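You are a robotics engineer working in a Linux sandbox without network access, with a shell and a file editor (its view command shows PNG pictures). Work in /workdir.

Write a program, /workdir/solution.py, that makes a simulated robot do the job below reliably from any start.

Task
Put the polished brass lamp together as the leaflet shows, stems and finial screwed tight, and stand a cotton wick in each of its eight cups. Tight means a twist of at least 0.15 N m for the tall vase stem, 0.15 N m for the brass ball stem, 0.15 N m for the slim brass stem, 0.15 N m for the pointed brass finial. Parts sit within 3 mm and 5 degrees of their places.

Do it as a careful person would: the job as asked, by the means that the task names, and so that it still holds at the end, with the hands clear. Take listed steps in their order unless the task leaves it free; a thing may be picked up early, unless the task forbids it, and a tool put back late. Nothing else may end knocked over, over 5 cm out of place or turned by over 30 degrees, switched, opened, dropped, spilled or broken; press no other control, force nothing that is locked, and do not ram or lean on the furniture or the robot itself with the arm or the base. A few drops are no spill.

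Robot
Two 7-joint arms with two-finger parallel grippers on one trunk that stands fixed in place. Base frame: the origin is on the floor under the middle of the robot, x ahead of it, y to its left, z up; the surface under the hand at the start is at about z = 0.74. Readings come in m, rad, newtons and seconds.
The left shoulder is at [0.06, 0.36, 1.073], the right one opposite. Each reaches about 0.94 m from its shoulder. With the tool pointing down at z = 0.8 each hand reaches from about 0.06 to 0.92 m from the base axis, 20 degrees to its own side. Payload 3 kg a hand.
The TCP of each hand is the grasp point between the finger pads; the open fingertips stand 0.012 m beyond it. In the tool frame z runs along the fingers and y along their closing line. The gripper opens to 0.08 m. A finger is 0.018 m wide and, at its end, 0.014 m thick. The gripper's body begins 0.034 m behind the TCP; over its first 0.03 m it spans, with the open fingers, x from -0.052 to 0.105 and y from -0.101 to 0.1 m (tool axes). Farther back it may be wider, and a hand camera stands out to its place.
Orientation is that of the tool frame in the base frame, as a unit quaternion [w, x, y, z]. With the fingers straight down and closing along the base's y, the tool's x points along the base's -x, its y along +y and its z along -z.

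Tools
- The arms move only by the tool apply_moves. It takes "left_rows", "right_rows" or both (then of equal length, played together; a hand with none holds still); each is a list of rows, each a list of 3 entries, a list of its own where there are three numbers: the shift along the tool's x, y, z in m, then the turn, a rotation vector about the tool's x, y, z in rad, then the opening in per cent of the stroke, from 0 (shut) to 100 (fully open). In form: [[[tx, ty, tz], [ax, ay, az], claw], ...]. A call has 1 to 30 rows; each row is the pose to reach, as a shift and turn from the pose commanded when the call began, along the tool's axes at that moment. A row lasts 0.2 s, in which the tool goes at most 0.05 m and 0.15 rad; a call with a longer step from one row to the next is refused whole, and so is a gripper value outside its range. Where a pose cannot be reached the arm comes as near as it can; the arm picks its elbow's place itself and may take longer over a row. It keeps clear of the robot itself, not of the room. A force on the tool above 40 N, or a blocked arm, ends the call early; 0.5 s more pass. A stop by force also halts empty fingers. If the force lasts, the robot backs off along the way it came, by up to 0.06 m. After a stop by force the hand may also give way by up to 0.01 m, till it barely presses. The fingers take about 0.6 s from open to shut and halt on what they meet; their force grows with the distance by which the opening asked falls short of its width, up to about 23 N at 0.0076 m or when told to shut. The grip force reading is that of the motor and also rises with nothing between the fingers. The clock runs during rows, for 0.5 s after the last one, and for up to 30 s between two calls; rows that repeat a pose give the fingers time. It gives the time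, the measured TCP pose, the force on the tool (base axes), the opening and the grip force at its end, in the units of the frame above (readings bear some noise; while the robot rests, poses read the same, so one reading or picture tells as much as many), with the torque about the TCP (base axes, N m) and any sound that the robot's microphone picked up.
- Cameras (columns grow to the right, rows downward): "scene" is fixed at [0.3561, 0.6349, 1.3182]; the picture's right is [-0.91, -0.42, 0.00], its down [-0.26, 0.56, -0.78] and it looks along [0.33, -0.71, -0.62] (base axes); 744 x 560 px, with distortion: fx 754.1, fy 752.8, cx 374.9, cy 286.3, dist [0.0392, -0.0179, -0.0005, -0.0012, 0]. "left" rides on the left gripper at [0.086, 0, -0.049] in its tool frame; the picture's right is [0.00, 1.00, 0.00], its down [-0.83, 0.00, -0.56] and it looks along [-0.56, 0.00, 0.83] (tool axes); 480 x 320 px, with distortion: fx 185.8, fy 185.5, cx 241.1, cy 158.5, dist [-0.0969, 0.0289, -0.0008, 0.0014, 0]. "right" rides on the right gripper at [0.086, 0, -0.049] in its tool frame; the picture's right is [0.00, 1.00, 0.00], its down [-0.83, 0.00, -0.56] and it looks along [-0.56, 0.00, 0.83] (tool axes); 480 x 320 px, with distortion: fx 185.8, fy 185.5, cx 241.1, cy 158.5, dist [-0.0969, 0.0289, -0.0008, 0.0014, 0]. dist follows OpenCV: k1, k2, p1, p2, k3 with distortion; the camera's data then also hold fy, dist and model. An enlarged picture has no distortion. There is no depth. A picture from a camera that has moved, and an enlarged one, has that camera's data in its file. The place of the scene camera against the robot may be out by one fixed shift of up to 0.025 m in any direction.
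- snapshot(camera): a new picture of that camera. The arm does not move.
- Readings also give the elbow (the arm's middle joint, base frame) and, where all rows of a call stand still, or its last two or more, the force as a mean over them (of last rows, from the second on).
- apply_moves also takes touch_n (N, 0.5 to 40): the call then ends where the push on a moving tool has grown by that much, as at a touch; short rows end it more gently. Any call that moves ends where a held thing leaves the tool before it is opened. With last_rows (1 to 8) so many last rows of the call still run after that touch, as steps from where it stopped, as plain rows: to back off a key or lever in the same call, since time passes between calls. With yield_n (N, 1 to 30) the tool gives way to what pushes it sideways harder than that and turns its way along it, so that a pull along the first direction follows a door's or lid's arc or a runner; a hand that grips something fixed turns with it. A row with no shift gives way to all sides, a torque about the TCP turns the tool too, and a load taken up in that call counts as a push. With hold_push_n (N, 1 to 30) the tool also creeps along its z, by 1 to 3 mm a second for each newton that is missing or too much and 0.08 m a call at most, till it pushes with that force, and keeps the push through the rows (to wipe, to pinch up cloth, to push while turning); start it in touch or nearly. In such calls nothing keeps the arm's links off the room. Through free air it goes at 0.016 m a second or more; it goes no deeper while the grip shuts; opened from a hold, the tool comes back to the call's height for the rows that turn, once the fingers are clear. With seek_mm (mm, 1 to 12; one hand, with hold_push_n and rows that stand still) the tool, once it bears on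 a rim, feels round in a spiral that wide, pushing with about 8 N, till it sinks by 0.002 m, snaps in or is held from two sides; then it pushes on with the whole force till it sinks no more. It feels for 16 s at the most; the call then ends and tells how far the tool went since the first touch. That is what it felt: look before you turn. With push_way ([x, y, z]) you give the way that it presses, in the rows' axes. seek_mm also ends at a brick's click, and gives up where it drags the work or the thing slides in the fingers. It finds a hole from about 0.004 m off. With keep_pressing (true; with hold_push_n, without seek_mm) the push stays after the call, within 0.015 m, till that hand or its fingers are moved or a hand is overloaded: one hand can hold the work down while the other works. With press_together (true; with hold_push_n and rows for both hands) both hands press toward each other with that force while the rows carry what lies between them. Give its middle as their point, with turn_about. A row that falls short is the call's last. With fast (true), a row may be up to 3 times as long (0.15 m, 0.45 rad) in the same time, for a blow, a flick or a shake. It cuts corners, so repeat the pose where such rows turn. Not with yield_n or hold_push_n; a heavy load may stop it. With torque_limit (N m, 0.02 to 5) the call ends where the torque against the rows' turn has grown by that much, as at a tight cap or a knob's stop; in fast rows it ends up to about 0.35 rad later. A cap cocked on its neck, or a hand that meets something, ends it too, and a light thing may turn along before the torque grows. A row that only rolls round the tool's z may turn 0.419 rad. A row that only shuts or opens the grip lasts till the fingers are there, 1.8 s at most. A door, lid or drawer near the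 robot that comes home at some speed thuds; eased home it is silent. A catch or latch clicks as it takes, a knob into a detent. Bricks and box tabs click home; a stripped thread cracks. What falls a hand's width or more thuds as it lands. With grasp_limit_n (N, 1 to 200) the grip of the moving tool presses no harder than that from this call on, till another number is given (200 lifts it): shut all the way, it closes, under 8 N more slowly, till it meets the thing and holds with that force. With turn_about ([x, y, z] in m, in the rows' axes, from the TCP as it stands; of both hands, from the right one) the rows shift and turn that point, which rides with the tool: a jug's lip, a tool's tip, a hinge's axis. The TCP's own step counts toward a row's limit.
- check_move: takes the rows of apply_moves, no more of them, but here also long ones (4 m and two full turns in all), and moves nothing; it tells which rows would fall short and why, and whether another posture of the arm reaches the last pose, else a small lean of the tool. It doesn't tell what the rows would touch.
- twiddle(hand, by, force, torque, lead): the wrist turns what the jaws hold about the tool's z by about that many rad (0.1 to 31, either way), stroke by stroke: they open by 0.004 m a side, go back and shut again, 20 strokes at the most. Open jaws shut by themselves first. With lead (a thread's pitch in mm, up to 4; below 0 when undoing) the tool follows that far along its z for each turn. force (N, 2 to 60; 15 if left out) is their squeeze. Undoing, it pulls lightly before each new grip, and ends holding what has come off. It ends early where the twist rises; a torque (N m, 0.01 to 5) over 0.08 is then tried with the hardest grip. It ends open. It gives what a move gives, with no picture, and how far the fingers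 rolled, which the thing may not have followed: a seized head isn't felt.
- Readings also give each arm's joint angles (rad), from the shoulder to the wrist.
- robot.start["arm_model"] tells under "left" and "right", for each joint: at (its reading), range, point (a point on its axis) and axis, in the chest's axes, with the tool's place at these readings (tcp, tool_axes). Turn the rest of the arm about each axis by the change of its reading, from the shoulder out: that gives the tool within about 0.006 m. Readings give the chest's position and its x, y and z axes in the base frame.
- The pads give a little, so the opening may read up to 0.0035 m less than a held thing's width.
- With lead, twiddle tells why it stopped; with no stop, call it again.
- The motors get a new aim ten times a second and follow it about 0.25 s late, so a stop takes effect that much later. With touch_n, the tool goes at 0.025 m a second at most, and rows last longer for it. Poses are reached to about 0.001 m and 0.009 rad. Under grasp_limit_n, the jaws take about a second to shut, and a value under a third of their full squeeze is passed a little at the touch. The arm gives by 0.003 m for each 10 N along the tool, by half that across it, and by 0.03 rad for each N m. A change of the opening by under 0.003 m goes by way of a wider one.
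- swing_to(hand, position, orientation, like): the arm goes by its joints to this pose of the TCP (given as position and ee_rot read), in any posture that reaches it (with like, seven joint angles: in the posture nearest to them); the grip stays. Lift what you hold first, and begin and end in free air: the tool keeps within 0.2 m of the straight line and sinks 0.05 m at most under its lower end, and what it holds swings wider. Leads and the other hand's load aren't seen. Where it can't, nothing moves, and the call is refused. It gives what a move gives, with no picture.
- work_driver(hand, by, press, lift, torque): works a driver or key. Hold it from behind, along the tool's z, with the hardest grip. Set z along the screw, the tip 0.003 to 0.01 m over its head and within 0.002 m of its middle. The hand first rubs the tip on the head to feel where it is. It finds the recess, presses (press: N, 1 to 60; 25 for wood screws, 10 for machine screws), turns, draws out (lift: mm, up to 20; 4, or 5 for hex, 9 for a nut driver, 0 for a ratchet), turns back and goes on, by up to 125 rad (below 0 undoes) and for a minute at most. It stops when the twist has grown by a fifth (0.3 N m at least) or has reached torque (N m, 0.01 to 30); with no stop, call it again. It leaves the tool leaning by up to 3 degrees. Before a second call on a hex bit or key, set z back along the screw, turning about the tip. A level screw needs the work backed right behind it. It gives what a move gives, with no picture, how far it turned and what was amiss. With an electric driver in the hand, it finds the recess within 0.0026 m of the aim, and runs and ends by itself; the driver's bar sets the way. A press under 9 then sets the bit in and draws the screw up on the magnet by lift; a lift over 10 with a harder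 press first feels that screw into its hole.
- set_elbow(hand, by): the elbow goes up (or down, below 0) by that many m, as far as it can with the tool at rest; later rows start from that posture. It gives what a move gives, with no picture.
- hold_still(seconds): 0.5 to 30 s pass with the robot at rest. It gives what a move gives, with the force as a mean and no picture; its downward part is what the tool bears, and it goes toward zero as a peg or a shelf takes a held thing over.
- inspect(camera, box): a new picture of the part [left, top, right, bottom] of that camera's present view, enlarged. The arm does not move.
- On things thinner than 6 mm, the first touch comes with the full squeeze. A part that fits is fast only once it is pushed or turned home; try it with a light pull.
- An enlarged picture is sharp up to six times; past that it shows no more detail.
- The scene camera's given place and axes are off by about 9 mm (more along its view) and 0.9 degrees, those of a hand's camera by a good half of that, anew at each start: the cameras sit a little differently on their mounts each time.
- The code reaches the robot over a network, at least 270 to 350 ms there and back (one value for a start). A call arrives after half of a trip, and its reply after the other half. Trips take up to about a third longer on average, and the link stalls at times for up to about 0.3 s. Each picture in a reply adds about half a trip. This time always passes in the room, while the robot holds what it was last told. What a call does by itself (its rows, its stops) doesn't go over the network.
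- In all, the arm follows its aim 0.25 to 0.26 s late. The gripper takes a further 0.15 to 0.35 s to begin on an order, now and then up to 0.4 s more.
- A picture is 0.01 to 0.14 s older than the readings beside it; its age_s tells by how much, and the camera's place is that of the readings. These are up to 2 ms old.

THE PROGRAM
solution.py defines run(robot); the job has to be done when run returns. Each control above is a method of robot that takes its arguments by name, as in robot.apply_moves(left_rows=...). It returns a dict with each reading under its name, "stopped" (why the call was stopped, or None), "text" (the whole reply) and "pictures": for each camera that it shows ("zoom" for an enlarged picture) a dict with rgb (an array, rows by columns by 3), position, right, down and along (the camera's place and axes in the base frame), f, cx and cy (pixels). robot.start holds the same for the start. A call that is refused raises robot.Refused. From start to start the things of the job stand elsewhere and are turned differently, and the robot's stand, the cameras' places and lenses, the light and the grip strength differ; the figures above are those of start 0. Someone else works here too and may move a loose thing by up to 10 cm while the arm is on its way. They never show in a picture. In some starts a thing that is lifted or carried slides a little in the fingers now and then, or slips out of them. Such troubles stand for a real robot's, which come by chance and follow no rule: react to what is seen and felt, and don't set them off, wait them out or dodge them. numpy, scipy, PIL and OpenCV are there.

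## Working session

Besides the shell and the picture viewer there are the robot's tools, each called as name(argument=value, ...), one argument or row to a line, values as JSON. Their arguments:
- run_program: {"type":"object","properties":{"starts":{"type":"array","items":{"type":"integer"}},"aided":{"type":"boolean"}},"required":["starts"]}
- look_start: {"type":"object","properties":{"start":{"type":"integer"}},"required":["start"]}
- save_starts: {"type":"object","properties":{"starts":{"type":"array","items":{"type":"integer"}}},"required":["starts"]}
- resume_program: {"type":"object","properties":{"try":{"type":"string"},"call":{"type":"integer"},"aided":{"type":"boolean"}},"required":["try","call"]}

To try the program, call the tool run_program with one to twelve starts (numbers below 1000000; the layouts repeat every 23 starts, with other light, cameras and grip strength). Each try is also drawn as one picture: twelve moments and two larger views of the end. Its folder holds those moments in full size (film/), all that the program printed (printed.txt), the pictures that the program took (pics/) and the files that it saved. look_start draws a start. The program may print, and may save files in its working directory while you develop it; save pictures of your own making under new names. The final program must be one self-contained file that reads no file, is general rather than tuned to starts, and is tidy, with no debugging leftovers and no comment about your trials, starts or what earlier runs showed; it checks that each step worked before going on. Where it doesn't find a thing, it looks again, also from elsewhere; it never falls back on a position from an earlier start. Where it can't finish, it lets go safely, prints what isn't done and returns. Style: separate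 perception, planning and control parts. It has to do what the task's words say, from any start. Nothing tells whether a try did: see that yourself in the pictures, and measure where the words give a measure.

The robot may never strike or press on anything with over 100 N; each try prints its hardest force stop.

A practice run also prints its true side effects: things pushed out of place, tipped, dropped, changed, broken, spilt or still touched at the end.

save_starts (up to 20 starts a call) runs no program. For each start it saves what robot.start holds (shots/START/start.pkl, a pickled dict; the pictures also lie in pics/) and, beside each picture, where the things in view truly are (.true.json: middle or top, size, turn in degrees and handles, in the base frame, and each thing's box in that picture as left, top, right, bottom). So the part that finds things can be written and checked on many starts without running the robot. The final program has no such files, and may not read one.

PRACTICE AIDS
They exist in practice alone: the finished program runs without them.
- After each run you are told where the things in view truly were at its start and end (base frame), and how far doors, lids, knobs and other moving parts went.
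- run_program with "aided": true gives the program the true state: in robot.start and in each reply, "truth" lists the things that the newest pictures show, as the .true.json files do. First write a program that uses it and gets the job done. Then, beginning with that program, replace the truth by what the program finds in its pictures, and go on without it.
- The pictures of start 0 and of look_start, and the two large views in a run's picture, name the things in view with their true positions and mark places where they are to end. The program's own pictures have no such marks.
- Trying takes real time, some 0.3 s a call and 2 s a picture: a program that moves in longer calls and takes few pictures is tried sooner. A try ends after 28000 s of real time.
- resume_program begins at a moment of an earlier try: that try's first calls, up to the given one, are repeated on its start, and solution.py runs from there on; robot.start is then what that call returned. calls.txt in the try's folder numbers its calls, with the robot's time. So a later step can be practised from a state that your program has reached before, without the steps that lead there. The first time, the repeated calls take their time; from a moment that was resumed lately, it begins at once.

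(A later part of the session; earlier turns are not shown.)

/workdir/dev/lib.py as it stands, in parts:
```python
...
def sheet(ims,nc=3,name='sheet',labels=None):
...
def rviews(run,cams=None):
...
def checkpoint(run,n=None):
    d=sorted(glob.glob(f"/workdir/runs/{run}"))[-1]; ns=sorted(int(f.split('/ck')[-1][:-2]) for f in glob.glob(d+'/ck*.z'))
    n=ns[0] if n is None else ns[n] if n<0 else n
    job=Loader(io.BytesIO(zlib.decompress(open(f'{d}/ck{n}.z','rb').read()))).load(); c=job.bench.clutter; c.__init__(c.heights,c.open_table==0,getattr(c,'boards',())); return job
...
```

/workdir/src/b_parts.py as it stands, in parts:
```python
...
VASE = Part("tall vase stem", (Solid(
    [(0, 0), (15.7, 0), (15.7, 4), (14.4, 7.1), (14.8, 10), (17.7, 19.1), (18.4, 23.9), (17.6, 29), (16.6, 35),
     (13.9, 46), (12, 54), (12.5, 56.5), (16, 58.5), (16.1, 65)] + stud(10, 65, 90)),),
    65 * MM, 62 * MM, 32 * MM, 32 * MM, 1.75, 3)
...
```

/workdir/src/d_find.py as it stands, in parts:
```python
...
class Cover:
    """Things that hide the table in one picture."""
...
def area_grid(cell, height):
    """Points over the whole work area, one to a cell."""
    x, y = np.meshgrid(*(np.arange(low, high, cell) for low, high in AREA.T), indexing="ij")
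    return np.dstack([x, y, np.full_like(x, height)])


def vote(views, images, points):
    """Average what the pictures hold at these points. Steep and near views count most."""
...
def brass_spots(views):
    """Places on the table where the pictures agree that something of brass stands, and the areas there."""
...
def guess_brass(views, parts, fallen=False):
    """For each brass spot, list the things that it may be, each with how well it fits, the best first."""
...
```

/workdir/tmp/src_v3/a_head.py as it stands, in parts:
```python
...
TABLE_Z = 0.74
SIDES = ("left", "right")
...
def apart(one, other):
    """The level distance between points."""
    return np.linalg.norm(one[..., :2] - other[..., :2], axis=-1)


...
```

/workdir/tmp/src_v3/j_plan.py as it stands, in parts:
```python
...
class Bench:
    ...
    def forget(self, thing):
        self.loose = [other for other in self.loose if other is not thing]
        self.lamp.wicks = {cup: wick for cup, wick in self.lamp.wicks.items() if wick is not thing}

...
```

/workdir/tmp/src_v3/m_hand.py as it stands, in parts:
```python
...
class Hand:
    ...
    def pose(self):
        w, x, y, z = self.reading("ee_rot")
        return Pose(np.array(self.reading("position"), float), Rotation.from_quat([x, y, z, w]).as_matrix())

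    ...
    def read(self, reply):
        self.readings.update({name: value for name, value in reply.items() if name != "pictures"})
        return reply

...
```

```bash
cd /workdir && sed -n 1,164p src/i_space.py; sed -n 660,700p runs/020_start40/log.txt | cut -c1-200; sed -n 110,135p src/p_scout.py
```

```text
FAR = 0.13


class NoWay(Trouble):
    """There is no free way to a pose."""


@cache
def envelope(part):
    """Distances from all that a part sweeps when it is spun, by height and radius, a millimetre to a cell."""
    free = np.ones((int((part.height + 2 * FAR) / MM), int((part.radius + FAR) / MM)), np.uint8)
    for solid in part.solids:
        offset = np.hypot(*solid.at[:2])
        outline = np.r_[solid.outline, solid.outline * (-1, 1)] + (offset, solid.at[2] + FAR)
        if offset:
            outline = cv2.convexHull(np.r_[outline, outline + (SPOUT, 0)].astype(np.float32))[:, 0]
        cv2.fillPoly(free, [np.round(outline / MM).astype(np.int32)], 0)
    return (ndimage.distance_transform_edt(free) - ndimage.distance_transform_edt(1 - free)).astype(np.float32) * MM


def distance_from(things, points):
    """How far each point is from the nearest of these things, up to FAR."""
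    nearest = np.full(points.shape[:-1], FAR)
    for thing in things:
        table = envelope(thing.part)
        near = ((points - thing.middle) ** 2).sum(-1) < (np.hypot(thing.part.radius, thing.part.height / 2) + FAR) ** 2
        if near.any():
            local = thing.pose.inward(points[near])
            rows = np.clip((local[:, 2] + FAR) / MM + 0.5, 0, len(table) - 1).astype(int)
            columns = np.minimum(np.hypot(local[:, 0], local[:, 1]) / MM + 0.5, table.shape[1] - 1).astype(int)
            nearest[near] = np.minimum(nearest[near], table[rows, columns])
    return nearest


class Clutter:
    """All that stands on the table and is no part of the lamp: leaflets, and a map of heights for the rest."""

    TALLEST = 0.29

    def __init__(self, heights=None, rough=None, boards=()):
        self.heights = np.full(area_grid(CELL, 0).shape[:2], self.TALLEST) if heights is None else heights
        self.boards = boards
        self.open_table = ndimage.distance_transform_edt(self.heights == 0 if rough is None else ~rough) * CELL
        levels = np.arange(0, self.heights.max() + FAR, CELL)
        free = (levels > self.heights[..., None]) | (self.heights[..., None] == 0)
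        self.field = ((ndimage.distance_transform_edt(free) - 0.5) * CELL).astype(np.float32)

    @classmethod
    def mapped(cls, points, brightness, things):
        """Make the map from points on edges, and from the table's brightness, which gives away flat things."""
        grid = area_grid(CELL, TABLE_Z)
        keep, bright = points[:, 2] > TABLE_Z + 4 * MM, brightness > 0.25
        for thing in things:
            keep &= ((apart(points, thing.pose.at) > thing.part.radius + 0.017)
                     | (points[:, 2] > TABLE_Z + thing.part.height + 0.022))
            if thing.part is not WICK:
                bright &= apart(grid, thing.pose.at) > thing.part.radius + 0.01
        boards = find_boards(points[keep])
        for board in boards:
            keep &= ~board.holds(points)
        points = points[keep]
        points = points[cKDTree(points).query_ball_point(points, 0.012, return_length=True) >= 18]
        heights = np.zeros(grid.shape[:2])
        cells = np.minimum(np.round((points[:, :2] - AREA[0]) / CELL), np.array(heights.shape) - 1).astype(int)
        np.maximum.at(heights, tuple(cells.T), points[:, 2] - TABLE_Z)
        rough = (heights > 0) | ndimage.binary_opening(bright, np.ones((7, 7)))
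        rough = ndimage.binary_fill_holes(ndimage.binary_closing(rough, iterations=3) | rough)
        for board in boards:
            rough |= board.distance(grid) < CELL / 2
        heights = ndimage.grey_closing(heights, size=(3, 3))
        return cls(heights * (heights > 0.016), rough, boards)

    def distance(self, points):
        cells = (points - (*AREA[0], TABLE_Z)) / CELL
        inside = np.clip(cells, 0, np.array(self.field.shape) - 1)
        within = ndimage.map_coordinates(self.field, inside.reshape(-1, 3).T, order=1).reshape(points.shape[:-1])
        return np.min([within + np.linalg.norm(cells - inside, axis=-1) * CELL]
                      + [board.distance(points) for board in self.boards], axis=0)

    def bare_within(self, points):
        """How far from these points the table is bare."""
        cells = (points[..., :2] - AREA[0]) / CELL
        return ndimage.map_coordinates(self.open_table, cells.reshape(-1, 2).T, order=1).reshape(points.shape[:-1])

    def ground(self, point):
        """Where a thing stands at this point. What covers the table there is taken to be a tray."""
        return on_table(point) + UP * 4 * MM * (self.bare_within(point) < MM)


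@dataclass
class Space:
    """What a hand has to keep clear of.

    Snug things are those that the fingers work on: they may come close. The give is how much of its usual room the
    hand may do without beside the clutter.
    """

    clutter: Clutter
    things: list
    snug: tuple = ()
    give: float = 0.0

    def distance(self, points):
        return np.minimum(self.clutter.distance(points) + self.give, distance_from(self.things, points))

    def room(self, arm, poses, opening, load=None):
        """The room to spare round the arm at each of these tool poses. Below 0 won't do."""
        at, axes = stacked(poses)
        fingers = finger_balls(round(opening, 3))
        balls = np.concatenate([GRIPPER_BALLS, fingers] + ([] if load is None else [load]))
        centres = np.concatenate([arm.link_balls(at, axes), at[:, None] + balls[:, :3] @ axes.swapaxes(1, 2)], axis=1)
        radii, slack = np.concatenate([arm.FOREARM[:, 2:], balls[:, 3:]]).T
        room = (self.distance(centres) - radii - slack).min(1)
        body = len(arm.FOREARM) + len(GRIPPER_BALLS)
        above = centres[..., 2] - TABLE_Z - radii - slack
        near = np.minimum((distance_from(self.snug, centres[:, :body]) - radii[:body] - 0.5 * MM).min(1),
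                          above[:, body:body + len(fingers)].min(1) + MM)
        return np.min([room, above[:, :body].min(1), np.where(near < 0, near, FAR)], axis=0)

    def sight_room(self, eyes, point):
        """How far the lines of sight from these eyes to a point stay from all that is in the way."""
        return self.distance(np.linspace(point + unit(eyes - point) * 0.015, eyes, 40)).min(0)

    def sees(self, eye, thing):
        others = [other for other in self.things if other is not thing]
        return float(replace(self, things=others).sight_room(eye, thing.middle))

    def route(self, arm, start, goal, opening, load=None):
        """Tool poses that lead from one pose to another, short and with room to spare."""
        least = min(0.0, *self.room(arm, [start, goal], opening, load) - 3 * MM)
        tightest = min(0.0, *arm.ease([start, goal])) - 5 * MM
        nodes = [start, goal, arm.rest] + [end.shifted(UP * lift) for end in (start, goal) for lift in (0.06, 0.14, 0.26)]
        nodes += [end.shifted(UP * lift - end.axes[:, 2] * back) for end in (start, goal) if end.axes[2, 2] > -0.95
                  for back in (0.07, 0.16) for lift in (0.0, 0.1)]
        for pose in (start, goal, arm.between(start, goal, 0.5)[0]):
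            inward = unit(on_table(arm.rest.at) - on_table(pose.at))
            nodes += [Pose(on_table(pose.at) + inward * pull + UP * (height - TABLE_Z), pose.axes)
                      for pull in (0.08, 0.22) for height in (max(start.at[2], goal.at[2]), 1.06, 1.18)]
        usable = (arm.ease(nodes) >= tightest) & (self.room(arm, nodes, opening, load) >= least)
        nodes = list(itertools.compress(nodes, usable))
        at, axes = stacked(nodes)
        costs = (np.linalg.norm(at[:, None] - at, axis=-1) + 0.03 * np.linalg.norm(axes[:, None] - axes, axis=(2, 3))
                 + 0.04)
        checked = set()
        while True:
            total, before = dijkstra(costs, indices=0, return_predecessors=True)
            if total[1] == np.inf:
                raise NoWay(f"the {arm.side} arm finds no free way")
            path = [1]
            while path[0]:
                path.insert(0, before[path[0]])
            legs = [leg for leg in itertools.pairwise(path) if leg not in checked]
            if not legs:
                return [nodes[i] for i in path[1:]]
            for one, other in legs:
                checked.add((one, other))
                poses = arm.between(nodes[one], nodes[other],
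                                    np.linspace(0, 1, arm.steps(nodes[one], nodes[other], 0.015) + 1))
                room = self.room(arm, poses, opening, load) if arm.ease(poses).min() >= tightest else np.array([-1.0])
                straight_up = apart(at[one], at[other]) < MM and np.allclose(axes[one], axes[other])
                costs[one, other] += (np.inf if room.min() < least else
                                      0.0 if straight_up else 20 * max(0.025 - room.min(), 0) + arm.flips(poses))
> TROUBLE Trouble the slim stem sticks on the stud
#460 1184s apply l n7 [0.6601, -0.0118, 1.0713] F [-0.2, -0.3, -2.3] w 0.0053 26.2  
== checkpoint 460 cpu 152
#461 inspect
> hold slim_stem[660.4 -11.3 993.8] P[660.4 -11.4 990.1][  0.1  -0.1 -29.9] 0.7145 0.475 0.003684 P[ 0.   0.1 81. ][-0.1 -0.1  0.1]
#462 1190s apply l n25 [0.7199, 0.1995, 0.9307] F [-0.6, -0.3, -1.7] w 0.0053 26.3  
#463 inspect
> hold slim_stem[719.8 199.8 849.7] P[719.8 199.8 849.5][ -0.1   0.1 -10. ] 0.7658 0.7846 0.0001298 P[ 0.   0.  81.2][-0.1 -0.1  0.1]
#464 1193s apply l n8 [0.7194, 0.1997, 0.8662] F [1.0, -0.2, -1.6] w 0.0053 25.9  
#465 1196s apply l n10 [0.7196, 0.1997, 0.8274] F [0.4, -0.6, -1.7] w 0.0053 25.8 {'touch_n': 4} 
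#466 1199s apply l n10 [0.7205, 0.1994, 0.8209] F [-0.6, -0.4, -1.9] w 0.0053 26.0 {'touch_n': 3.5} ['stopped in row 8 (left hand): the force on the tool changed by as much as was asked; the commanded
#467 1200s apply l n1 [0.7205, 0.1994, 0.8212] F [-0.4, 0.4, -0.1] w 0.0441 0.0  
#468 1204s apply l n12 [0.7199, 0.1999, 0.9308] F [-0.3, 0.1, -0.5] w 0.0441 0.1  
#469 inspect
> sight slim_stem[720. 200. 740.] P[720.7 199.6 740. ][  0.   0. -10.] 0.8366
== checkpoint 469 cpu 153
> PART slim_stem[720.7 199.6 740. ] left 0.4744
#470 1206s apply l n5 [0.7213, 0.199, 0.9179] F [0.1, -0.8, 0.1] w 0.0441 0.0  
#471 inspect
> sight slim_stem[720.7 199.6 740. ] P[720.5 199.4 740. ][  0.   0. -10.] 0.8051
#472 1212s apply l n19 [0.7203, 0.1999, 0.8437] F [0.4, -0.6, -0.6] w 0.0441 0.1 {'touch_n': 6} 
#473 inspect
> sight slim_stem[720.5 199.4 740. ] P[720.6 199.5 740. ][  0.   0. -10.] 0.8036
> both slim_stem[720.4 199.5 740. ] P[720.4 199.5 740. ][  0.   0. -10.]
#474 1215s apply l n9 [0.7199, 0.1989, 0.8079] F [0.4, -0.2, -0.4] w 0.0441 0.0 {'touch_n': 6} 
#475 1217s apply l n1 [0.72, 0.1991, 0.808] F [0.3, -0.1, -0.1] w 0.0289 26.4 {'grasp_limit_n': 200} 
#476 inspect
> gripped slim_stem[720.4 199.5 740. ] P[720.7 199.4 740. ][  0.   0. -10.] 0.8125
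> held slim_stem[720.6 199.4 740. ] P[-0.6  0.4 68. ][ 0.  -0.1 -0.2]
#477 1220s apply l n7 [0.7203, 0.1994, 0.8159] F [-0.1, -0.1, -2.1] w 0.0289 25.6  
#478 1223s apply l n10 [0.7204, 0.199, 0.9175] F [0.3, -0.7, -1.8] w 0.0289 26.2  
#479 1228s apply l n21 [0.6597, -0.0114, 1.0707] F [0.2, -0.6, -2.6] w 0.0289 26.4  
#480 inspect
> hold slim_stem[ 660.8  -11.9 1002.6] P[ 660.8  -11.9 1002.6][ -0.1  -0.2 -69.9] 0.7432 0.7973 5.58e-05 P[-0.6  0.3 68. ][ 0.  -0.1 -0.2]
#481 inspect
> sight five-cup_dish[660.3 -12.2 924. ] P[660.3 -12.2 924. ][ 0.   0.  39.9] 0.7397
#482 1232s apply l n5 [0.6598, -0.0118, 1.0562] F [-0.5, 0.6, -2.4] w 0.0289 25.9  
#483 inspect
> hold slim_stem[661.  -12.2 988.1] P[660.9 -12.2 988. ][ -0.1  -0.2 -69.9] 0.7448 0.7856 0.0001089 P[-0.6  0.3 68.1][ 0.  -0.1 -0.2]
#484 1235s apply l n7 [0.6593, -0.0122, 1.0345] F [-0.9, 0.1, -2.7] w 0.0289 25.6  
#485 1237s apply l n10 [0.6587, -0.0119, 1.0273] F [-0.6, 0.1, -1.6] w 0.0289 25.8 {'touch_n': 2.5} 

    def search_on(self, place, fallen):
        """Look for the missing parts from the posts near a place, and then from others till all are found."""
        near = sorted(self.open_stops(all_posts()), key=lambda stop: apart(stop[1].at, place))[:8]
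        self.search(sorted(near, key=lambda stop: stop[0].side), fallen)
        for yaw, offset in ((-0.7, 0.05), (0.7, -0.03)):
            if self.bench.missing:
                self.search(all_posts(yaw, offset), fallen)
            if WICK in self.bench.missing and yaw < 0:
                self.search_dishes()

    def survey(self):
        """Calibrate the cameras, map the clutter and find all parts."""
        bench, stops = self.bench, all_posts()
        for hand in self.hands.values():
            hand.move(Pose(on_table(hand.aim.at) + UP * (hand.arm.rest.at[2] - TABLE_Z), hand.aim.axes))
        views = self.sweep(stops)
        for hand in self.hands.values():
            hand.camera.learn_grey([view for view in views if view.camera is hand.camera])
        self.calibrate_from_afar([thing for _, thing in share_out(guess_brass(views, BRASS_PARTS), 0.5)])
        points, brightness = stereo_points(views), bright_table(views)
        bench.clutter = Clutter.mapped(points[points[:, 2] > TABLE_Z + 0.115], brightness, [])
        self.search(stops, False, views)
        for yaw, offset in ((-0.7, 0.05), (0.7, -0.03)):
            if bench.missing:
                self.search(all_posts(yaw, offset), False)
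```

```bash
cd /workdir && cat > dev/s1.py <<'E'
exec(open('/workdir/dev/lib.py').read())
job=checkpoint('020_start33',289); b=job.bench; cams={s:job.hands[s].camera for s in SIDES}
V,_=rviews('020_start33',cams)
b.forget(next(t for t in b.loose if t.part is VASE))
print([(t.part.name,t.pose.at) for t in b.loose if apart(t.pose.at,np.array([.53,-.2]))<.12])
ims=[]
for a,c in ((294,310),(313,351),(353,401)):
    views=[v for v in V if a<=v.n<=c and v.dist.any()]
    for v in views: v.blockers+=[*b.clutter.boards,Cover(v,b.things)]
    print(len(views),[(s.round(3),round(ar*1e6)) for s,ar in brass_spots(views)])
    for o in guess_brass(views,[VASE],True): print([(round(s,2),t.pose.at.round(3),round(t.pose.tilt,1)) for s,t in o[:3]])
    g=vote(views,[v.brass for v in views],area_grid(.004,TABLE_Z+.008))[30:110,80:180][::-1,::-1]
    ims.append(cv2.resize(g,None,fx=4,fy=4,interpolation=0))
ims+=[next(v for v in V if v.n==n).rgb for n in (295,301,311)]
sheet(ims,3)
E
python dev/s1.py
```

```text
[('finial', array([ 0.575 , -0.1795,  0.74  ])), ('cotton wick', array([ 0.6264, -0.2276,  0.74  ])), ('cotton wick', array([ 0.6023, -0.277 ,  0.74  ])), ('cotton wick', array([ 0.5184, -0.1042,  0.74  ])), ('cotton wick', array([ 0.5261, -0.2223,  0.74  ]))]
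8 [(array([ 0.532, -0.203,  0.74 ]), 1456), (array([0.86 , 0.476, 0.74 ]), 512), (array([0.896, 0.484, 0.74 ]), 144)]
[(np.float64(0.46), array([0.864, 0.454, 0.763]), np.float64(1.7)), (np.float64(0.46), array([0.807, 0.496, 0.763]), np.float64(1.7)), (np.float64(0.46), array([0.882, 0.459, 0.763]), np.float64(1.7))]
18 [(array([ 0.53 , -0.203,  0.74 ]), 1312)]
24 [(array([ 0.531, -0.204,  0.74 ]), 1392)]
```

View /workdir/tmp/sheet.png

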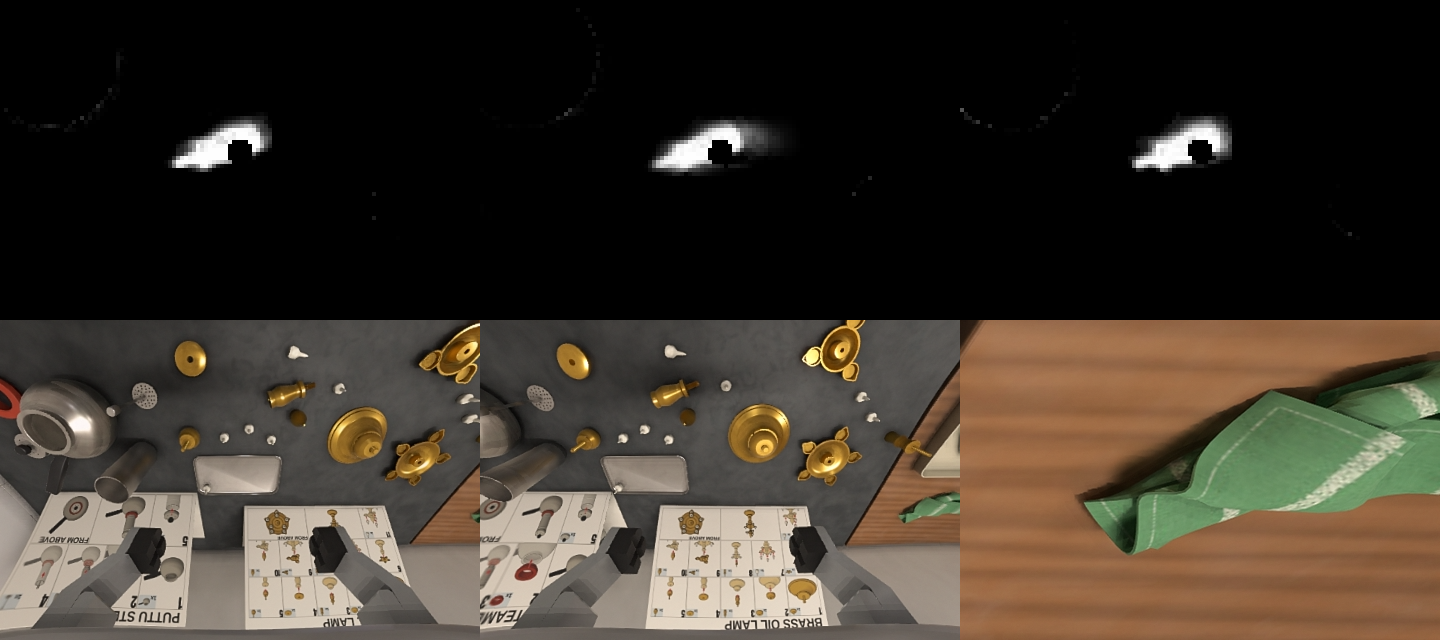

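```bash
cd /workdir && wc -l src/* && cat dev/build.sh && cat src/a_head.py src/b_parts.py src/c_view.py
```

```text
    85 src/a_head.py
   180 src/b_parts.py
   251 src/c_view.py
   350 src/d_find.py
    40 src/e_calib.py
   177 src/f_stereo.py
   150 src/h_arm.py
   164 src/i_space.py
   447 src/j_plan.py
   236 src/m_hand.py
   196 src/p_scout.py
   281 src/r_work.py
   266 src/s_job.py
  2823 total
#!/bin/bash
# build.sh [extra dev files]: dev build with the recorder; build.sh final: the clean file
cd /workdir
if [ "$1" = final ]; then cat src/*.py > solution.py; else cat src/*.py "$@" dev/hook.py > solution.py; fi
python -m py_compile solution.py && wc -l solution.py
"""Put the brass oil lamp together and stand a cotton wick in each of its cups.

The file has five parts: the lamp's parts, perception, planning, control and
the job itself. Lengths are in metres, except in outlines, which are in mm.
"""

import itertools
from collections import Counter
from contextlib import suppress
from dataclasses import dataclass, field, replace
from functools import cache, cached_property, partial

import cv2
import numpy as np
from scipy import ndimage
from scipy.optimize import linear_sum_assignment
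from scipy.sparse.csgraph import dijkstra
from scipy.spatial import Delaunay, cKDTree
from scipy.spatial.transform import Rotation

MM = 0.001
UP = np.array([0.0, 0.0, 1.0])
TABLE_Z = 0.74
SIDES = ("left", "right")


class Trouble(Exception):
    """A step could not be done."""


def unit(vector):
    return vector / np.maximum(np.linalg.norm(vector, axis=-1, keepdims=True), 1e-12)


def turn(rotation_vector):
    return Rotation.from_rotvec(rotation_vector).as_matrix()


def wrap(angle, period=2 * np.pi):
    return (angle + period / 2) % period - period / 2


@dataclass(frozen=True)
class Pose:
    """A place and the matrix whose columns are the axes there."""

    at: np.ndarray
    axes: np.ndarray = field(default_factory=lambda: np.eye(3))

    def __matmul__(self, other):
        return Pose(self.outward(other.at), self.axes @ other.axes)

    def outward(self, points):
        return points @ self.axes.T + self.at

    def inward(self, points):
        return (points - self.at) @ self.axes

    def inverse(self):
        return Pose(-self.at @ self.axes, self.axes.T)

    def shifted(self, shift):
        return Pose(self.at + shift, self.axes)

    @property
    def tilt(self):
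        return np.arccos(np.clip(self.axes[2, 2], -1, 1))

    @property
    def yaw(self):
        return np.arctan2(self.axes[1, 0] - self.axes[0, 1], self.axes[0, 0] + self.axes[1, 1])


def on_table(point):
    return np.array([point[0], point[1], TABLE_Z])


def apart(one, other):
    """The level distance between points."""
    return np.linalg.norm(one[..., :2] - other[..., :2], axis=-1)


def upright(x, y, z, yaw=0.0):
    return Pose(np.array([x, y, z], float), turn(UP * yaw))


# --------------------------------------------------------------------------
# The lamp's parts
# --------------------------------------------------------------------------

class Solid:
    """A body of revolution. Its outline (radius, height) runs from the bottom out, up and back in."""

    CELL = 0.25 * MM

    def __init__(self, outline, at=(0.0, 0.0, 0.0), blind=None):
        self.outline = np.array(outline, float) * MM
        self.at = np.array(at, float)
        self.blind = blind
        steps = np.diff(self.outline, axis=0)
        self.lengths = np.linalg.norm(steps, axis=1)
        self.normals = np.c_[steps[:, 1], -steps[:, 0]] / self.lengths[:, None]
        before, after = self.normals[:-1], self.normals[1:]
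        self.bends = np.arctan2(before[:, 0] * after[:, 1] - before[:, 1] * after[:, 0], (before * after).sum(1))
        self.radius, self.height = self.outline.max(0)
        filled = np.zeros((int(self.height / self.CELL) + 6, int(self.radius / self.CELL) + 6), np.uint8)
        corners = np.round((self.outline / self.CELL + (0, 2)) * 16).astype(np.int32)
        cv2.fillPoly(filled, [corners], 1, shift=4)
        self.core = cv2.erode(filled, np.ones((3, 3), np.uint8)) > 0

    def holds(self, points):
        """Tell which points lie inside the body."""
        local = points - self.at
        column = (np.hypot(local[..., 0], local[..., 1]) / self.CELL + 0.5).astype(int)
        row = (local[..., 2] / self.CELL + 2.5).astype(int)
        return self.core[np.clip(row, 0, len(self.core) - 1), np.minimum(column, self.core.shape[1] - 1)]

    def hides(self, points, eye):
        """Tell which points the body hides from the eye."""
        reach = np.hypot(self.radius, self.height / 2)
        ways = unit(eye - points)
        offsets = self.at + UP * self.height / 2 - points
        middle = (offsets * ways).sum(1)
        half = np.sqrt(np.maximum(reach ** 2 - (offsets ** 2).sum(1) + middle ** 2, 0))
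        first, last = np.maximum(middle - half, MM), middle + half
        near = last > first
        hidden = np.zeros(len(points), bool)
        if near.any():
            along = np.linspace(first[near], last[near], int(np.clip(reach / MM * 1.5, 24, 80)), axis=1)
            hidden[near] = self.holds(points[near, None] + along[..., None] * ways[near, None]).any(1)
        return hidden

    def edges(self, eye, spacing):
        """Points on the creases and the limb as the eye sees them: places, tangents, outward ways, is-limb."""
        local = eye - self.at
        distance, bearing = max(np.hypot(local[0], local[1]), 1e-6), np.arctan2(local[1], local[0])
        radial, axial = self.normals.T
        level = axial * (local[2] - self.outline[:-1, 1]) - radial * self.outline[:-1, 0]
        rows = []
        for i, (radius, height) in enumerate(self.outline[1:-1]):
            if radius < 0.5 * MM:
                continue
            count = max(12, int(2 * np.pi * radius / spacing))
            angles = (np.arange(count) + 0.5) * 2 * np.pi / count
            front = radial[i:i + 2, None] * distance * np.cos(angles) + level[i:i + 2, None] > 0
            limb = (front[0] != front[1]) & (self.bends[i] > 0)
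            keep = limb | (front.all(0) & (abs(self.bends[i]) > 0.6))
            outward = unit(self.normals[i] + self.normals[i + 1])
            rows += [(a, radius, height, 0, 0, 1, *outward, edge) for a, edge in zip(angles[keep], limb[keep])]
        for i in np.flatnonzero(abs(level) < radial * distance):
            angle = np.arccos(-level[i] / (radial[i] * distance))
            count = int(self.lengths[i] / spacing + 0.7)
            step = self.outline[i + 1] - self.outline[i]
            for share, side in itertools.product((np.arange(count) + 0.5) / max(count, 1), (-1, 1)):
                rows.append((side * angle, *(self.outline[i] + share * step), *unit(step), 0, *self.normals[i], 1))
        rows = np.array(rows, float).reshape(-1, 9)
        if self.blind is not None:
            rows = rows[abs(wrap(rows[:, 0] + bearing - self.blind[0])) > self.blind[1]]
        cos, sin = np.cos(rows[:, 0] + bearing), np.sin(rows[:, 0] + bearing)
        places = np.c_[rows[:, 1] * cos, rows[:, 1] * sin, rows[:, 2]] + self.at
        tangents = np.c_[rows[:, 3] * cos - rows[:, 5] * sin, rows[:, 3] * sin + rows[:, 5] * cos, rows[:, 4]]
        return places, tangents, np.c_[rows[:, 6] * cos, rows[:, 6] * sin, rows[:, 7]], rows[:, 8] > 0

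    def rings(self, count):
        """The outline's corners swept round the axis, as circles of so many points."""
        angles = np.arange(count) * 2 * np.pi / count
        radii, heights = self.outline[:, :1], self.outline[:, 1:]
        return np.stack([radii * np.cos(angles), radii * np.sin(angles), heights + 0 * angles], -1) + self.at


@dataclass(frozen=True, eq=False)
class Part:
    """A kind of part.

    The seat is the height at which the next part rests on it. A part that can fall over has a balance: the height of
    its centre of mass. A part that is screwed on has a lead, in mm, and needs so many turns.
    """

    name: str
    solids: tuple
    seat: float = 0.0
    grip_height: float = 0.0
    grip_width: float = 0.0
    balance: float = 0.0
    lead: float = 0.0
    turns: int = 0
    cups: tuple = ()

    @property
    def height(self):
        return max(solid.at[2] + solid.height for solid in self.solids)

    @property
    def radius(self):
        spout = SPOUT if self.cups else 0.0
        return max(np.hypot(*solid.at[:2]) + solid.radius for solid in self.solids) + spout

    @property
    def base_radius(self):
        return self.solids[0].outline[1, 0]

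    def width_between(self, low, high):
        """How wide the part is at its widest between these heights."""
        core = self.solids[0].core[int(max(low, 0) / Solid.CELL) + 2:int(high / Solid.CELL) + 3]
        return 2 * (np.flatnonzero(core.any(0)).max() + 1) * Solid.CELL

    def lying(self, spot, heading, tilt):
        """Its pose when it lies on its side with its centre of mass over this spot."""
        axes = turn(UP * heading) @ turn([0, tilt, 0])
        height = (self.solids[0].outline @ (np.sin(tilt), -np.cos(tilt))).max()
        return Pose(spot - axes[:, 2] * self.balance * (1, 1, 0) + UP * height, axes)


def stud(diameter, base, top):
    radius = 0.485 * diameter
    return [(radius, base), (radius, top - 0.13 * diameter), (0.39 * diameter, top), (0, top)]


def dish(name, bowl, count, ring, bore):
    """An oil dish: a hub in a bowl, with cups round its rim. The cups' spouts are left out."""
    hub = [(15.9, 8), (12.9, 11.4), (12.7, 28), (bore / 2, 28), (bore / 2, 0)]
    angles = np.arange(count) * 2 * np.pi / count
    places = [np.array([ring * np.cos(angle), ring * np.sin(angle), CUP_BASE]) * MM for angle in angles]
    solids = [Solid([(bore / 2, 0)] + bowl + hub)]
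    solids += [Solid(CUP, place, (angle, 1.15)) for place, angle in zip(places, angles)]
    floors = tuple(place + UP * CUP[-1][1] * MM for place in places)
    return Part(name, tuple(solids), 28 * MM, 33.5 * MM, 25.4 * MM, cups=floors)


SPOUT = 7.5 * MM
CUP_BASE = 12.4
CUP = [(0, 0), (9.1, 0), (12.9, 2.3), (15.1, 9.1), (12.6, 9.1), (11.3, 2.8), (0, 2.8)]

FOOT = Part("lamp foot", (Solid(
    [(0, 0), (67.8, 0), (68, 4.4), (62.4, 5.7), (62.4, 10.9), (56.1, 15.1), (47, 22), (38, 28.5), (31, 34.5),
     (28.5, 39), (29.5, 40.5), (31, 42), (30.2, 45)] + stud(12, 45, 76)),), 45 * MM, 61 * MM, 12 * MM)
COLLAR = Part("bell collar", (Solid(
    [(6.3, 0), (27.9, 0), (27.9, 7.2), (24, 13.8), (17.1, 20), (6.3, 20), (6.3, 0)]),), 20 * MM, 14 * MM, 56 * MM)
VASE = Part("tall vase stem", (Solid(
    [(0, 0), (15.7, 0), (15.7, 4), (14.4, 7.1), (14.8, 10), (17.7, 19.1), (18.4, 23.9), (17.6, 29), (16.6, 35),
     (13.9, 46), (12, 54), (12.5, 56.5), (16, 58.5), (16.1, 65)] + stud(10, 65, 90)),),
    65 * MM, 62 * MM, 32 * MM, 32 * MM, 1.75, 3)
RING = Part("flat ring", (Solid(
    [(5.3, 0), (25, 0), (26.9, 1.8), (27.6, 5.2), (28, 9), (27.3, 11.2), (21, 13), (14, 14), (5.3, 14), (5.3, 0)]),),
    14 * MM, 14 * MM, 56 * MM)
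BALL = Part("ball stem", (Solid(
    [(0, 0), (14.8, 0), (15, 3), (16.6, 5.9), (20.5, 11.9), (21.3, 15.9), (21.6, 20), (21.5, 24), (20.1, 28),
     (16.4, 34), (14.6, 36.8), (16.1, 40)] + stud(8, 40, 79)),), 40 * MM, 47 * MM, 32 * MM, 22 * MM, 1.5, 3)
DISH5 = dish("five-cup dish", [(18, 0), (34, 5), (45, 12), (50, 17.7), (51.4, 20.5), (47.8, 20.5), (43, 14.5),
                               (35, 10.5), (25, 8.5)], 5, 62, 8.1)
SLIM = Part("slim stem", (Solid(
    [(0, 0), (12.7, 0), (12.7, 6), (11.4, 9), (11.2, 25.1), (12.8, 28.2), (13.6, 31), (13.1, 33.9), (11.2, 37),
     (11.4, 54), (12.5, 56.5), (14.8, 58.5), (15.2, 62)] + stud(6, 62, 101)),),
    62 * MM, 68 * MM, 30 * MM, 34 * MM, 1.25, 3)
DISH3 = dish("three-cup dish", [(15, 0), (23, 5), (29, 12), (33, 17.9), (34.4, 20.5), (30.6, 20.5), (28, 14.5),
                                (24, 10.5), (20, 8.5)], 3, 45, 6.0)
FINIAL = Part("finial", (Solid(
    [(0, 0), (12.8, 0), (12.3, 11), (13.9, 16.1), (15.3, 22), (14.8, 28), (13.3, 34.2), (7.8, 42.1), (4.5, 52),
     (1.5, 63.9), (0, 63.9)]),), 64 * MM, 32 * MM, 30 * MM, 22 * MM, 1.0, 6)
WICK = Part("cotton wick", (Solid(
    [(0, 0), (7.2, 0), (9.4, 4), (9.6, 8), (9.4, 12.7), (7, 16), (4.6, 18), (3.4, 20), (2.8, 28.1), (1.1, 35.2),
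     (0, 35.2)]),), 0.0, 19.5 * MM, 18.5 * MM, 9.5 * MM)
BRASS_PARTS = (FOOT, COLLAR, VASE, RING, BALL, DISH5, SLIM, DISH3, FINIAL)
ALL_PARTS = BRASS_PARTS + (WICK,) * 8


# --------------------------------------------------------------------------
# Perception
# --------------------------------------------------------------------------

class Camera:
    """What is learnt of a hand camera: how it sits on its mount, and what looks grey to it."""

    def __init__(self):
        self.mount = Pose(np.zeros(3))
        self.grey = np.ones(3, np.float32)
        self.margin = 8 * MM

    def learn_grey(self, views):
        """Most of what is dim in pictures of the table is grey."""
        colours = np.concatenate([view.rgb[:view.size[1] // 2:4, ::4].reshape(-1, 3) for view in views]).astype(float)
        colours = colours[(colours.sum(1) > 90) & (colours.sum(1) < 400)]
        if len(colours):
            self.grey = np.median(colours / colours.mean(1, keepdims=True), axis=0).astype(np.float32)


class View:
    """One picture with its camera's geometry. Blockers tell which points the robot itself hides."""

    def __init__(self, picture, camera, blockers=()):
        self.camera = camera
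        self.blockers = blockers
        self.rgb = picture["rgb"]
        self.size = np.array(self.rgb.shape[1::-1])
        axes = np.array([picture["right"], picture["down"], picture["along"]], float).T
        self.stated = Pose(np.array(picture["position"], float), Rotation.from_matrix(axes).as_matrix())
        self.focal = np.array([picture["f"], picture.get("fy", picture["f"])], float)
        self.centre = np.array([picture["cx"], picture["cy"]], float)
        self.dist = np.array(picture.get("dist", np.zeros(5)), float)

    @property
    def pose(self):
        return self.stated @ self.camera.mount

    def pixels(self, local):
        """Project points given in the camera's own frame."""
        depth = np.maximum(local[..., 2], 1e-4)
        x, y = np.clip(local[..., 0] / depth, -3, 3), np.clip(local[..., 1] / depth, -3, 3)
        if self.dist.any():
            k1, k2, p1, p2, k3 = self.dist
            square = x * x + y * y
            gain = 1 + square * (k1 + square * (k2 + square * k3))
            x, y = (x * gain + 2 * p1 * x * y + p2 * (square + 2 * x * x),
                    y * gain + p1 * (square + 2 * y * y) + 2 * p2 * x * y)
        return np.stack([x, y], -1) * self.focal + self.centre

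    def project(self, points):
        return self.pixels(self.pose.inward(points))

    def rays(self, pixels):
        """The ways in which these pixels look, in the base frame."""
        matrix = np.array([[self.focal[0], 0, self.centre[0]], [0, self.focal[1], self.centre[1]], [0, 0, 1]])
        flat = cv2.undistortPointsIter(np.array(pixels, float).reshape(-1, 1, 2), matrix, self.dist, None, None,
                                       (cv2.TERM_CRITERIA_COUNT, 20, 0))[:, 0]
        return unit(np.c_[flat, np.ones(len(flat))] @ self.pose.axes.T).reshape(*np.shape(pixels)[:-1], 3)

    def onto_level(self, pixel, height):
        """The point at this height that the pixel shows."""
        ray = self.rays(pixel)
        return self.pose.at + ray * (height - self.pose.at[2]) / ray[2]

    def scale(self, point):
        """Pixels to the metre at this point."""
        return self.focal[0] / max(self.pose.inward(point)[2], 0.02)

    def shows(self, points, border=2):
        pixels = self.project(points)
        shown = ((pixels >= border) & (pixels < self.size - 1 - border)).all(-1)
        for blocker in self.blockers:
            shown &= ~blocker.hides(points, self.pose.at)
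        return shown

    def colours(self, blur=0.0):
        balanced = self.rgb.astype(np.float32) / self.camera.grey
        return cv2.GaussianBlur(balanced, (0, 0), blur) if blur else balanced

    @cached_property
    def brass(self):
        """How much each pixel looks like brass, from 0 to 1."""
        red, green, blue = np.moveaxis(self.colours(0.7), -1, 0)
        yellow = (green - blue) / (red + green + blue + 25)
        redness = (red - green) / (np.abs(red - blue) + 10)
        brass = np.clip((yellow - 0.07) / 0.07, 0, 1) * np.clip((0.56 - redness + (yellow - 0.12) * 2) / 0.1, 0, 1)
        glare = (self.rgb[..., 0] >= 250) & (self.rgb[..., 1] >= 235)
        labels, count = ndimage.label(glare)
        if count:
            grown = ndimage.grey_dilation(labels, size=(5, 5)) * ~glare
            warm = ndimage.sum_labels((red - blue) / (red + 20) - 0.22, grown, np.arange(1, count + 1))
            brass[np.r_[False, warm > 0][labels]] = 1
        return brass

    @cached_property
    def features(self):
        """Brightness and yellowness, scaled so that an edge counts alike in both."""
        red, green, blue = np.moveaxis(self.colours(0.8), -1, 0)
        total = red + green + blue
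        return np.dstack([0.5 * np.log(total + 90), 2.5 * (green - blue) / (total + 45)])

    @cached_property
    def slopes(self):
        return slopes_of(self.features).reshape(*self.size[::-1], 4)


def slopes_of(features):
    """How each feature changes along the rows and down the columns."""
    return np.stack([cv2.Sobel(features, cv2.CV_32F, *order, scale=1 / 8) for order in ((1, 0), (0, 1))], -1)


def squareness(slopes, normals, noise):
    """How clearly there is an edge across these normals, from 0 to 1."""
    across = ((slopes * normals[..., None, :]).sum(-1) ** 2).sum(-1)
    return (across / ((slopes ** 2).sum((-2, -1)) + noise ** 2)) ** 2


def sample(image, pixels):
    """Read an image between its pixels."""
    flat = pixels.reshape(-1, 2).astype(np.float32)
    padded = np.resize(flat, (-(-max(len(flat), 1) // 256), 256, 2))
    values = cv2.remap(image, padded, None, cv2.INTER_LINEAR, borderMode=cv2.BORDER_REPLICATE)
    return values.reshape(-1, *image.shape[2:])[:len(flat)].reshape(*pixels.shape[:-1], *image.shape[2:])


@dataclass
class Model:
    """Solids that move as one, and where they are."""

    solids: tuple
    pose: Pose

    def hides(self, points, eye):
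        points, eye = self.pose.inward(points), self.pose.inward(eye)
        return np.any([solid.hides(points, eye) for solid in self.solids], axis=0)

    def edges(self, view, others=(), gap=6):
        """The edges in view, every gap pixels: points in the model's frame, outward normals, is-limb."""
        eye = view.pose.at
        spacing = max(gap / view.scale(self.pose.at), 0.8 * MM)
        found = [solid.edges(self.pose.inward(eye), spacing) for solid in self.solids]
        points, tangents, outward, limb = (np.concatenate(column) for column in zip(*found))
        places = self.pose.outward(points)
        keep = view.shows(places, 4)
        for model in (self, *others):
            keep[keep] = ~model.hides(places[keep], eye)
        pixels = view.project(places[keep])
        along = unit(view.project(self.pose.outward(points[keep] + 1e-4 * tangents[keep])) - pixels)
        normals = np.c_[along[:, 1], -along[:, 0]]
        away = view.project(self.pose.outward(points[keep] + 1e-4 * outward[keep])) - pixels
        return points[keep], normals * np.where((normals * away).sum(1) < 0, -1, 1)[:, None], limb[keep]

    def silhouette(self, view):
        mask = np.zeros(view.size[::-1], np.uint8)
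        for solid in self.solids:
            rings = np.round(view.project(self.pose.outward(solid.rings(24))) * 8).astype(np.int32)
            for i in range(len(rings) - 1):
                cv2.fillConvexPoly(mask, cv2.convexHull(rings[i:i + 2].reshape(-1, 2)), 1, shift=3)
        return mask


def find_edges(features, pixels, normals, reach):
    """Look along each normal for the clearest edge near by. Gives its offset in pixels and its clearness."""
    count = int(reach) + 2
    offsets = np.arange(-count, count + 1.0)
    across = np.array([-2.0, 0.0, 2.0])[:, None, None, None] * np.c_[normals[:, 1], -normals[:, 0]][:, None]
    strips = sample(features, pixels[:, None] + offsets[:, None] * normals[:, None] + across).mean(0)
    slopes = np.linalg.norm(strips[:, 2:] - strips[:, :-2], axis=-1) / 2
    before, here, after = slopes[:, :-2], slopes[:, 1:-1], slopes[:, 2:]
    merit = np.sqrt(here) * ((here >= before) & (here > after)) / (1 + (offsets[2:-2] / (0.8 * reach)) ** 2)
    rows, best = np.arange(len(pixels)), merit.argmax(1)
    before, here, after = before[rows, best], here[rows, best], after[rows, best]
    fraction = np.clip(0.5 * (after - before) / np.maximum(2 * here - before - after, 1e-6), -0.5, 0.5)
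    return offsets[2:-2][best] + fraction, np.clip((here - 0.006) / 0.018, 0, 1) * (merit[rows, best] > 0)


class Trace:
    """A model's edges matched to those of one picture."""

    def __init__(self, view, model, reach, others=()):
        self.view = view
        self.points, self.normals, self.limb = model.edges(view, others)
        self.scale = view.scale(model.pose.at)
        pixels = view.project(model.pose.outward(self.points))
        self.reach = np.clip(reach * self.scale, 2.5, 30)
        offsets, self.clear = find_edges(view.features, pixels, self.normals, self.reach)
        self.found = pixels + offsets[:, None] * self.normals

    def misses(self, pose):
        """How far each edge in the picture lies outside the model's, in metres at the model."""
        return ((self.found - self.view.project(pose.outward(self.points))) * self.normals).sum(1) / self.scale

    def support(self, pose):
        """The share of the model's limb that the picture bears out."""
        close = abs(self.misses(pose)) < max(0.6 * MM, 1.0 / self.scale)
        return (self.clear * close)[self.limb].sum() / max(self.limb.sum(), 20)

    def detail(self, pose):
        """How exactly the picture shows all the model's edges. This tells parts of like outline apart."""
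        return (self.clear * np.exp(-(self.misses(pose) / (0.3 * MM)) ** 2)).sum() / max(len(self.clear), 20)


def solve(misses, weights, widths, priors, rounds=4):
    """Robust least squares. The unknowns start at zero, and each is held there by its prior deviation."""
    values = np.zeros(len(priors))
    start = misses(values)
    slopes = np.stack([(misses(1e-5 * step) - start) / 1e-5 for step in np.eye(len(priors))], 1)
    for _ in range(rounds):
        errors = start + slopes @ values
        trust = weights / (widths ** 2 + errors ** 2) ** 2 * widths ** 2 / 4
        system = slopes.T @ (slopes * trust[:, None]) + np.diag(np.asarray(priors) ** -2.0)
        values = np.linalg.solve(system, -slopes.T @ (trust * start))
    return values


def nudged(pose, step, pivot=0.0):
    """The pose after a shift and a turn (base axes) about the point at this height of its own axis."""
    centre = pose.outward(UP * pivot)
    rotation = turn(step[3:6])
    return Pose(centre + step[:3] + rotation @ (pose.at - centre), rotation @ pose.axes)


def fit(model, views, freedom, reach=3 * MM, others=(), pivot=0.0):
    """Fit a model to pictures. Freedom lists shifts and turns (6 numbers each) by which it may be out.

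    Gives the pose and the share of the model's limb that the pictures bear out.
    """
    freedom = np.array(freedom, float)
    pose, traces = model.pose, []
    for width in np.geomspace(max(reach, 0.8 * MM), 0.8 * MM, 5):
        traces = [Trace(view, Model(model.solids, pose), width, others) for view in views]
        traces = [trace for trace in traces if len(trace.points) > 8]
        if not traces:
            return model.pose, 0.0
        weights = np.concatenate([trace.clear * np.where(trace.limb, 1, 0.5) for trace in traces])
        widths = np.concatenate([np.full(len(trace.points), 0.4 * trace.reach / trace.scale) for trace in traces])

        def misses(values, pose=pose, traces=traces):
            moved = nudged(pose, values @ freedom, pivot)
            return np.concatenate([trace.misses(moved) for trace in traces])

        pose = nudged(pose, solve(misses, weights, widths, np.ones(len(freedom))) @ freedom, pivot)
    return pose, float(np.mean([trace.support(pose) for trace in traces]))


SLIDING = np.diag([5 * MM, 5 * MM, 0, 0, 0, 0.2])[[0, 1, 5]]
STANDING = np.diag([5 * MM, 5 * MM, 3 * MM, 0, 0, 0.2])[[0, 1, 2, 5]]
TUMBLING = np.diag([5 * MM, 5 * MM, 4 * MM, 0.2, 0.2, 0.2])
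```

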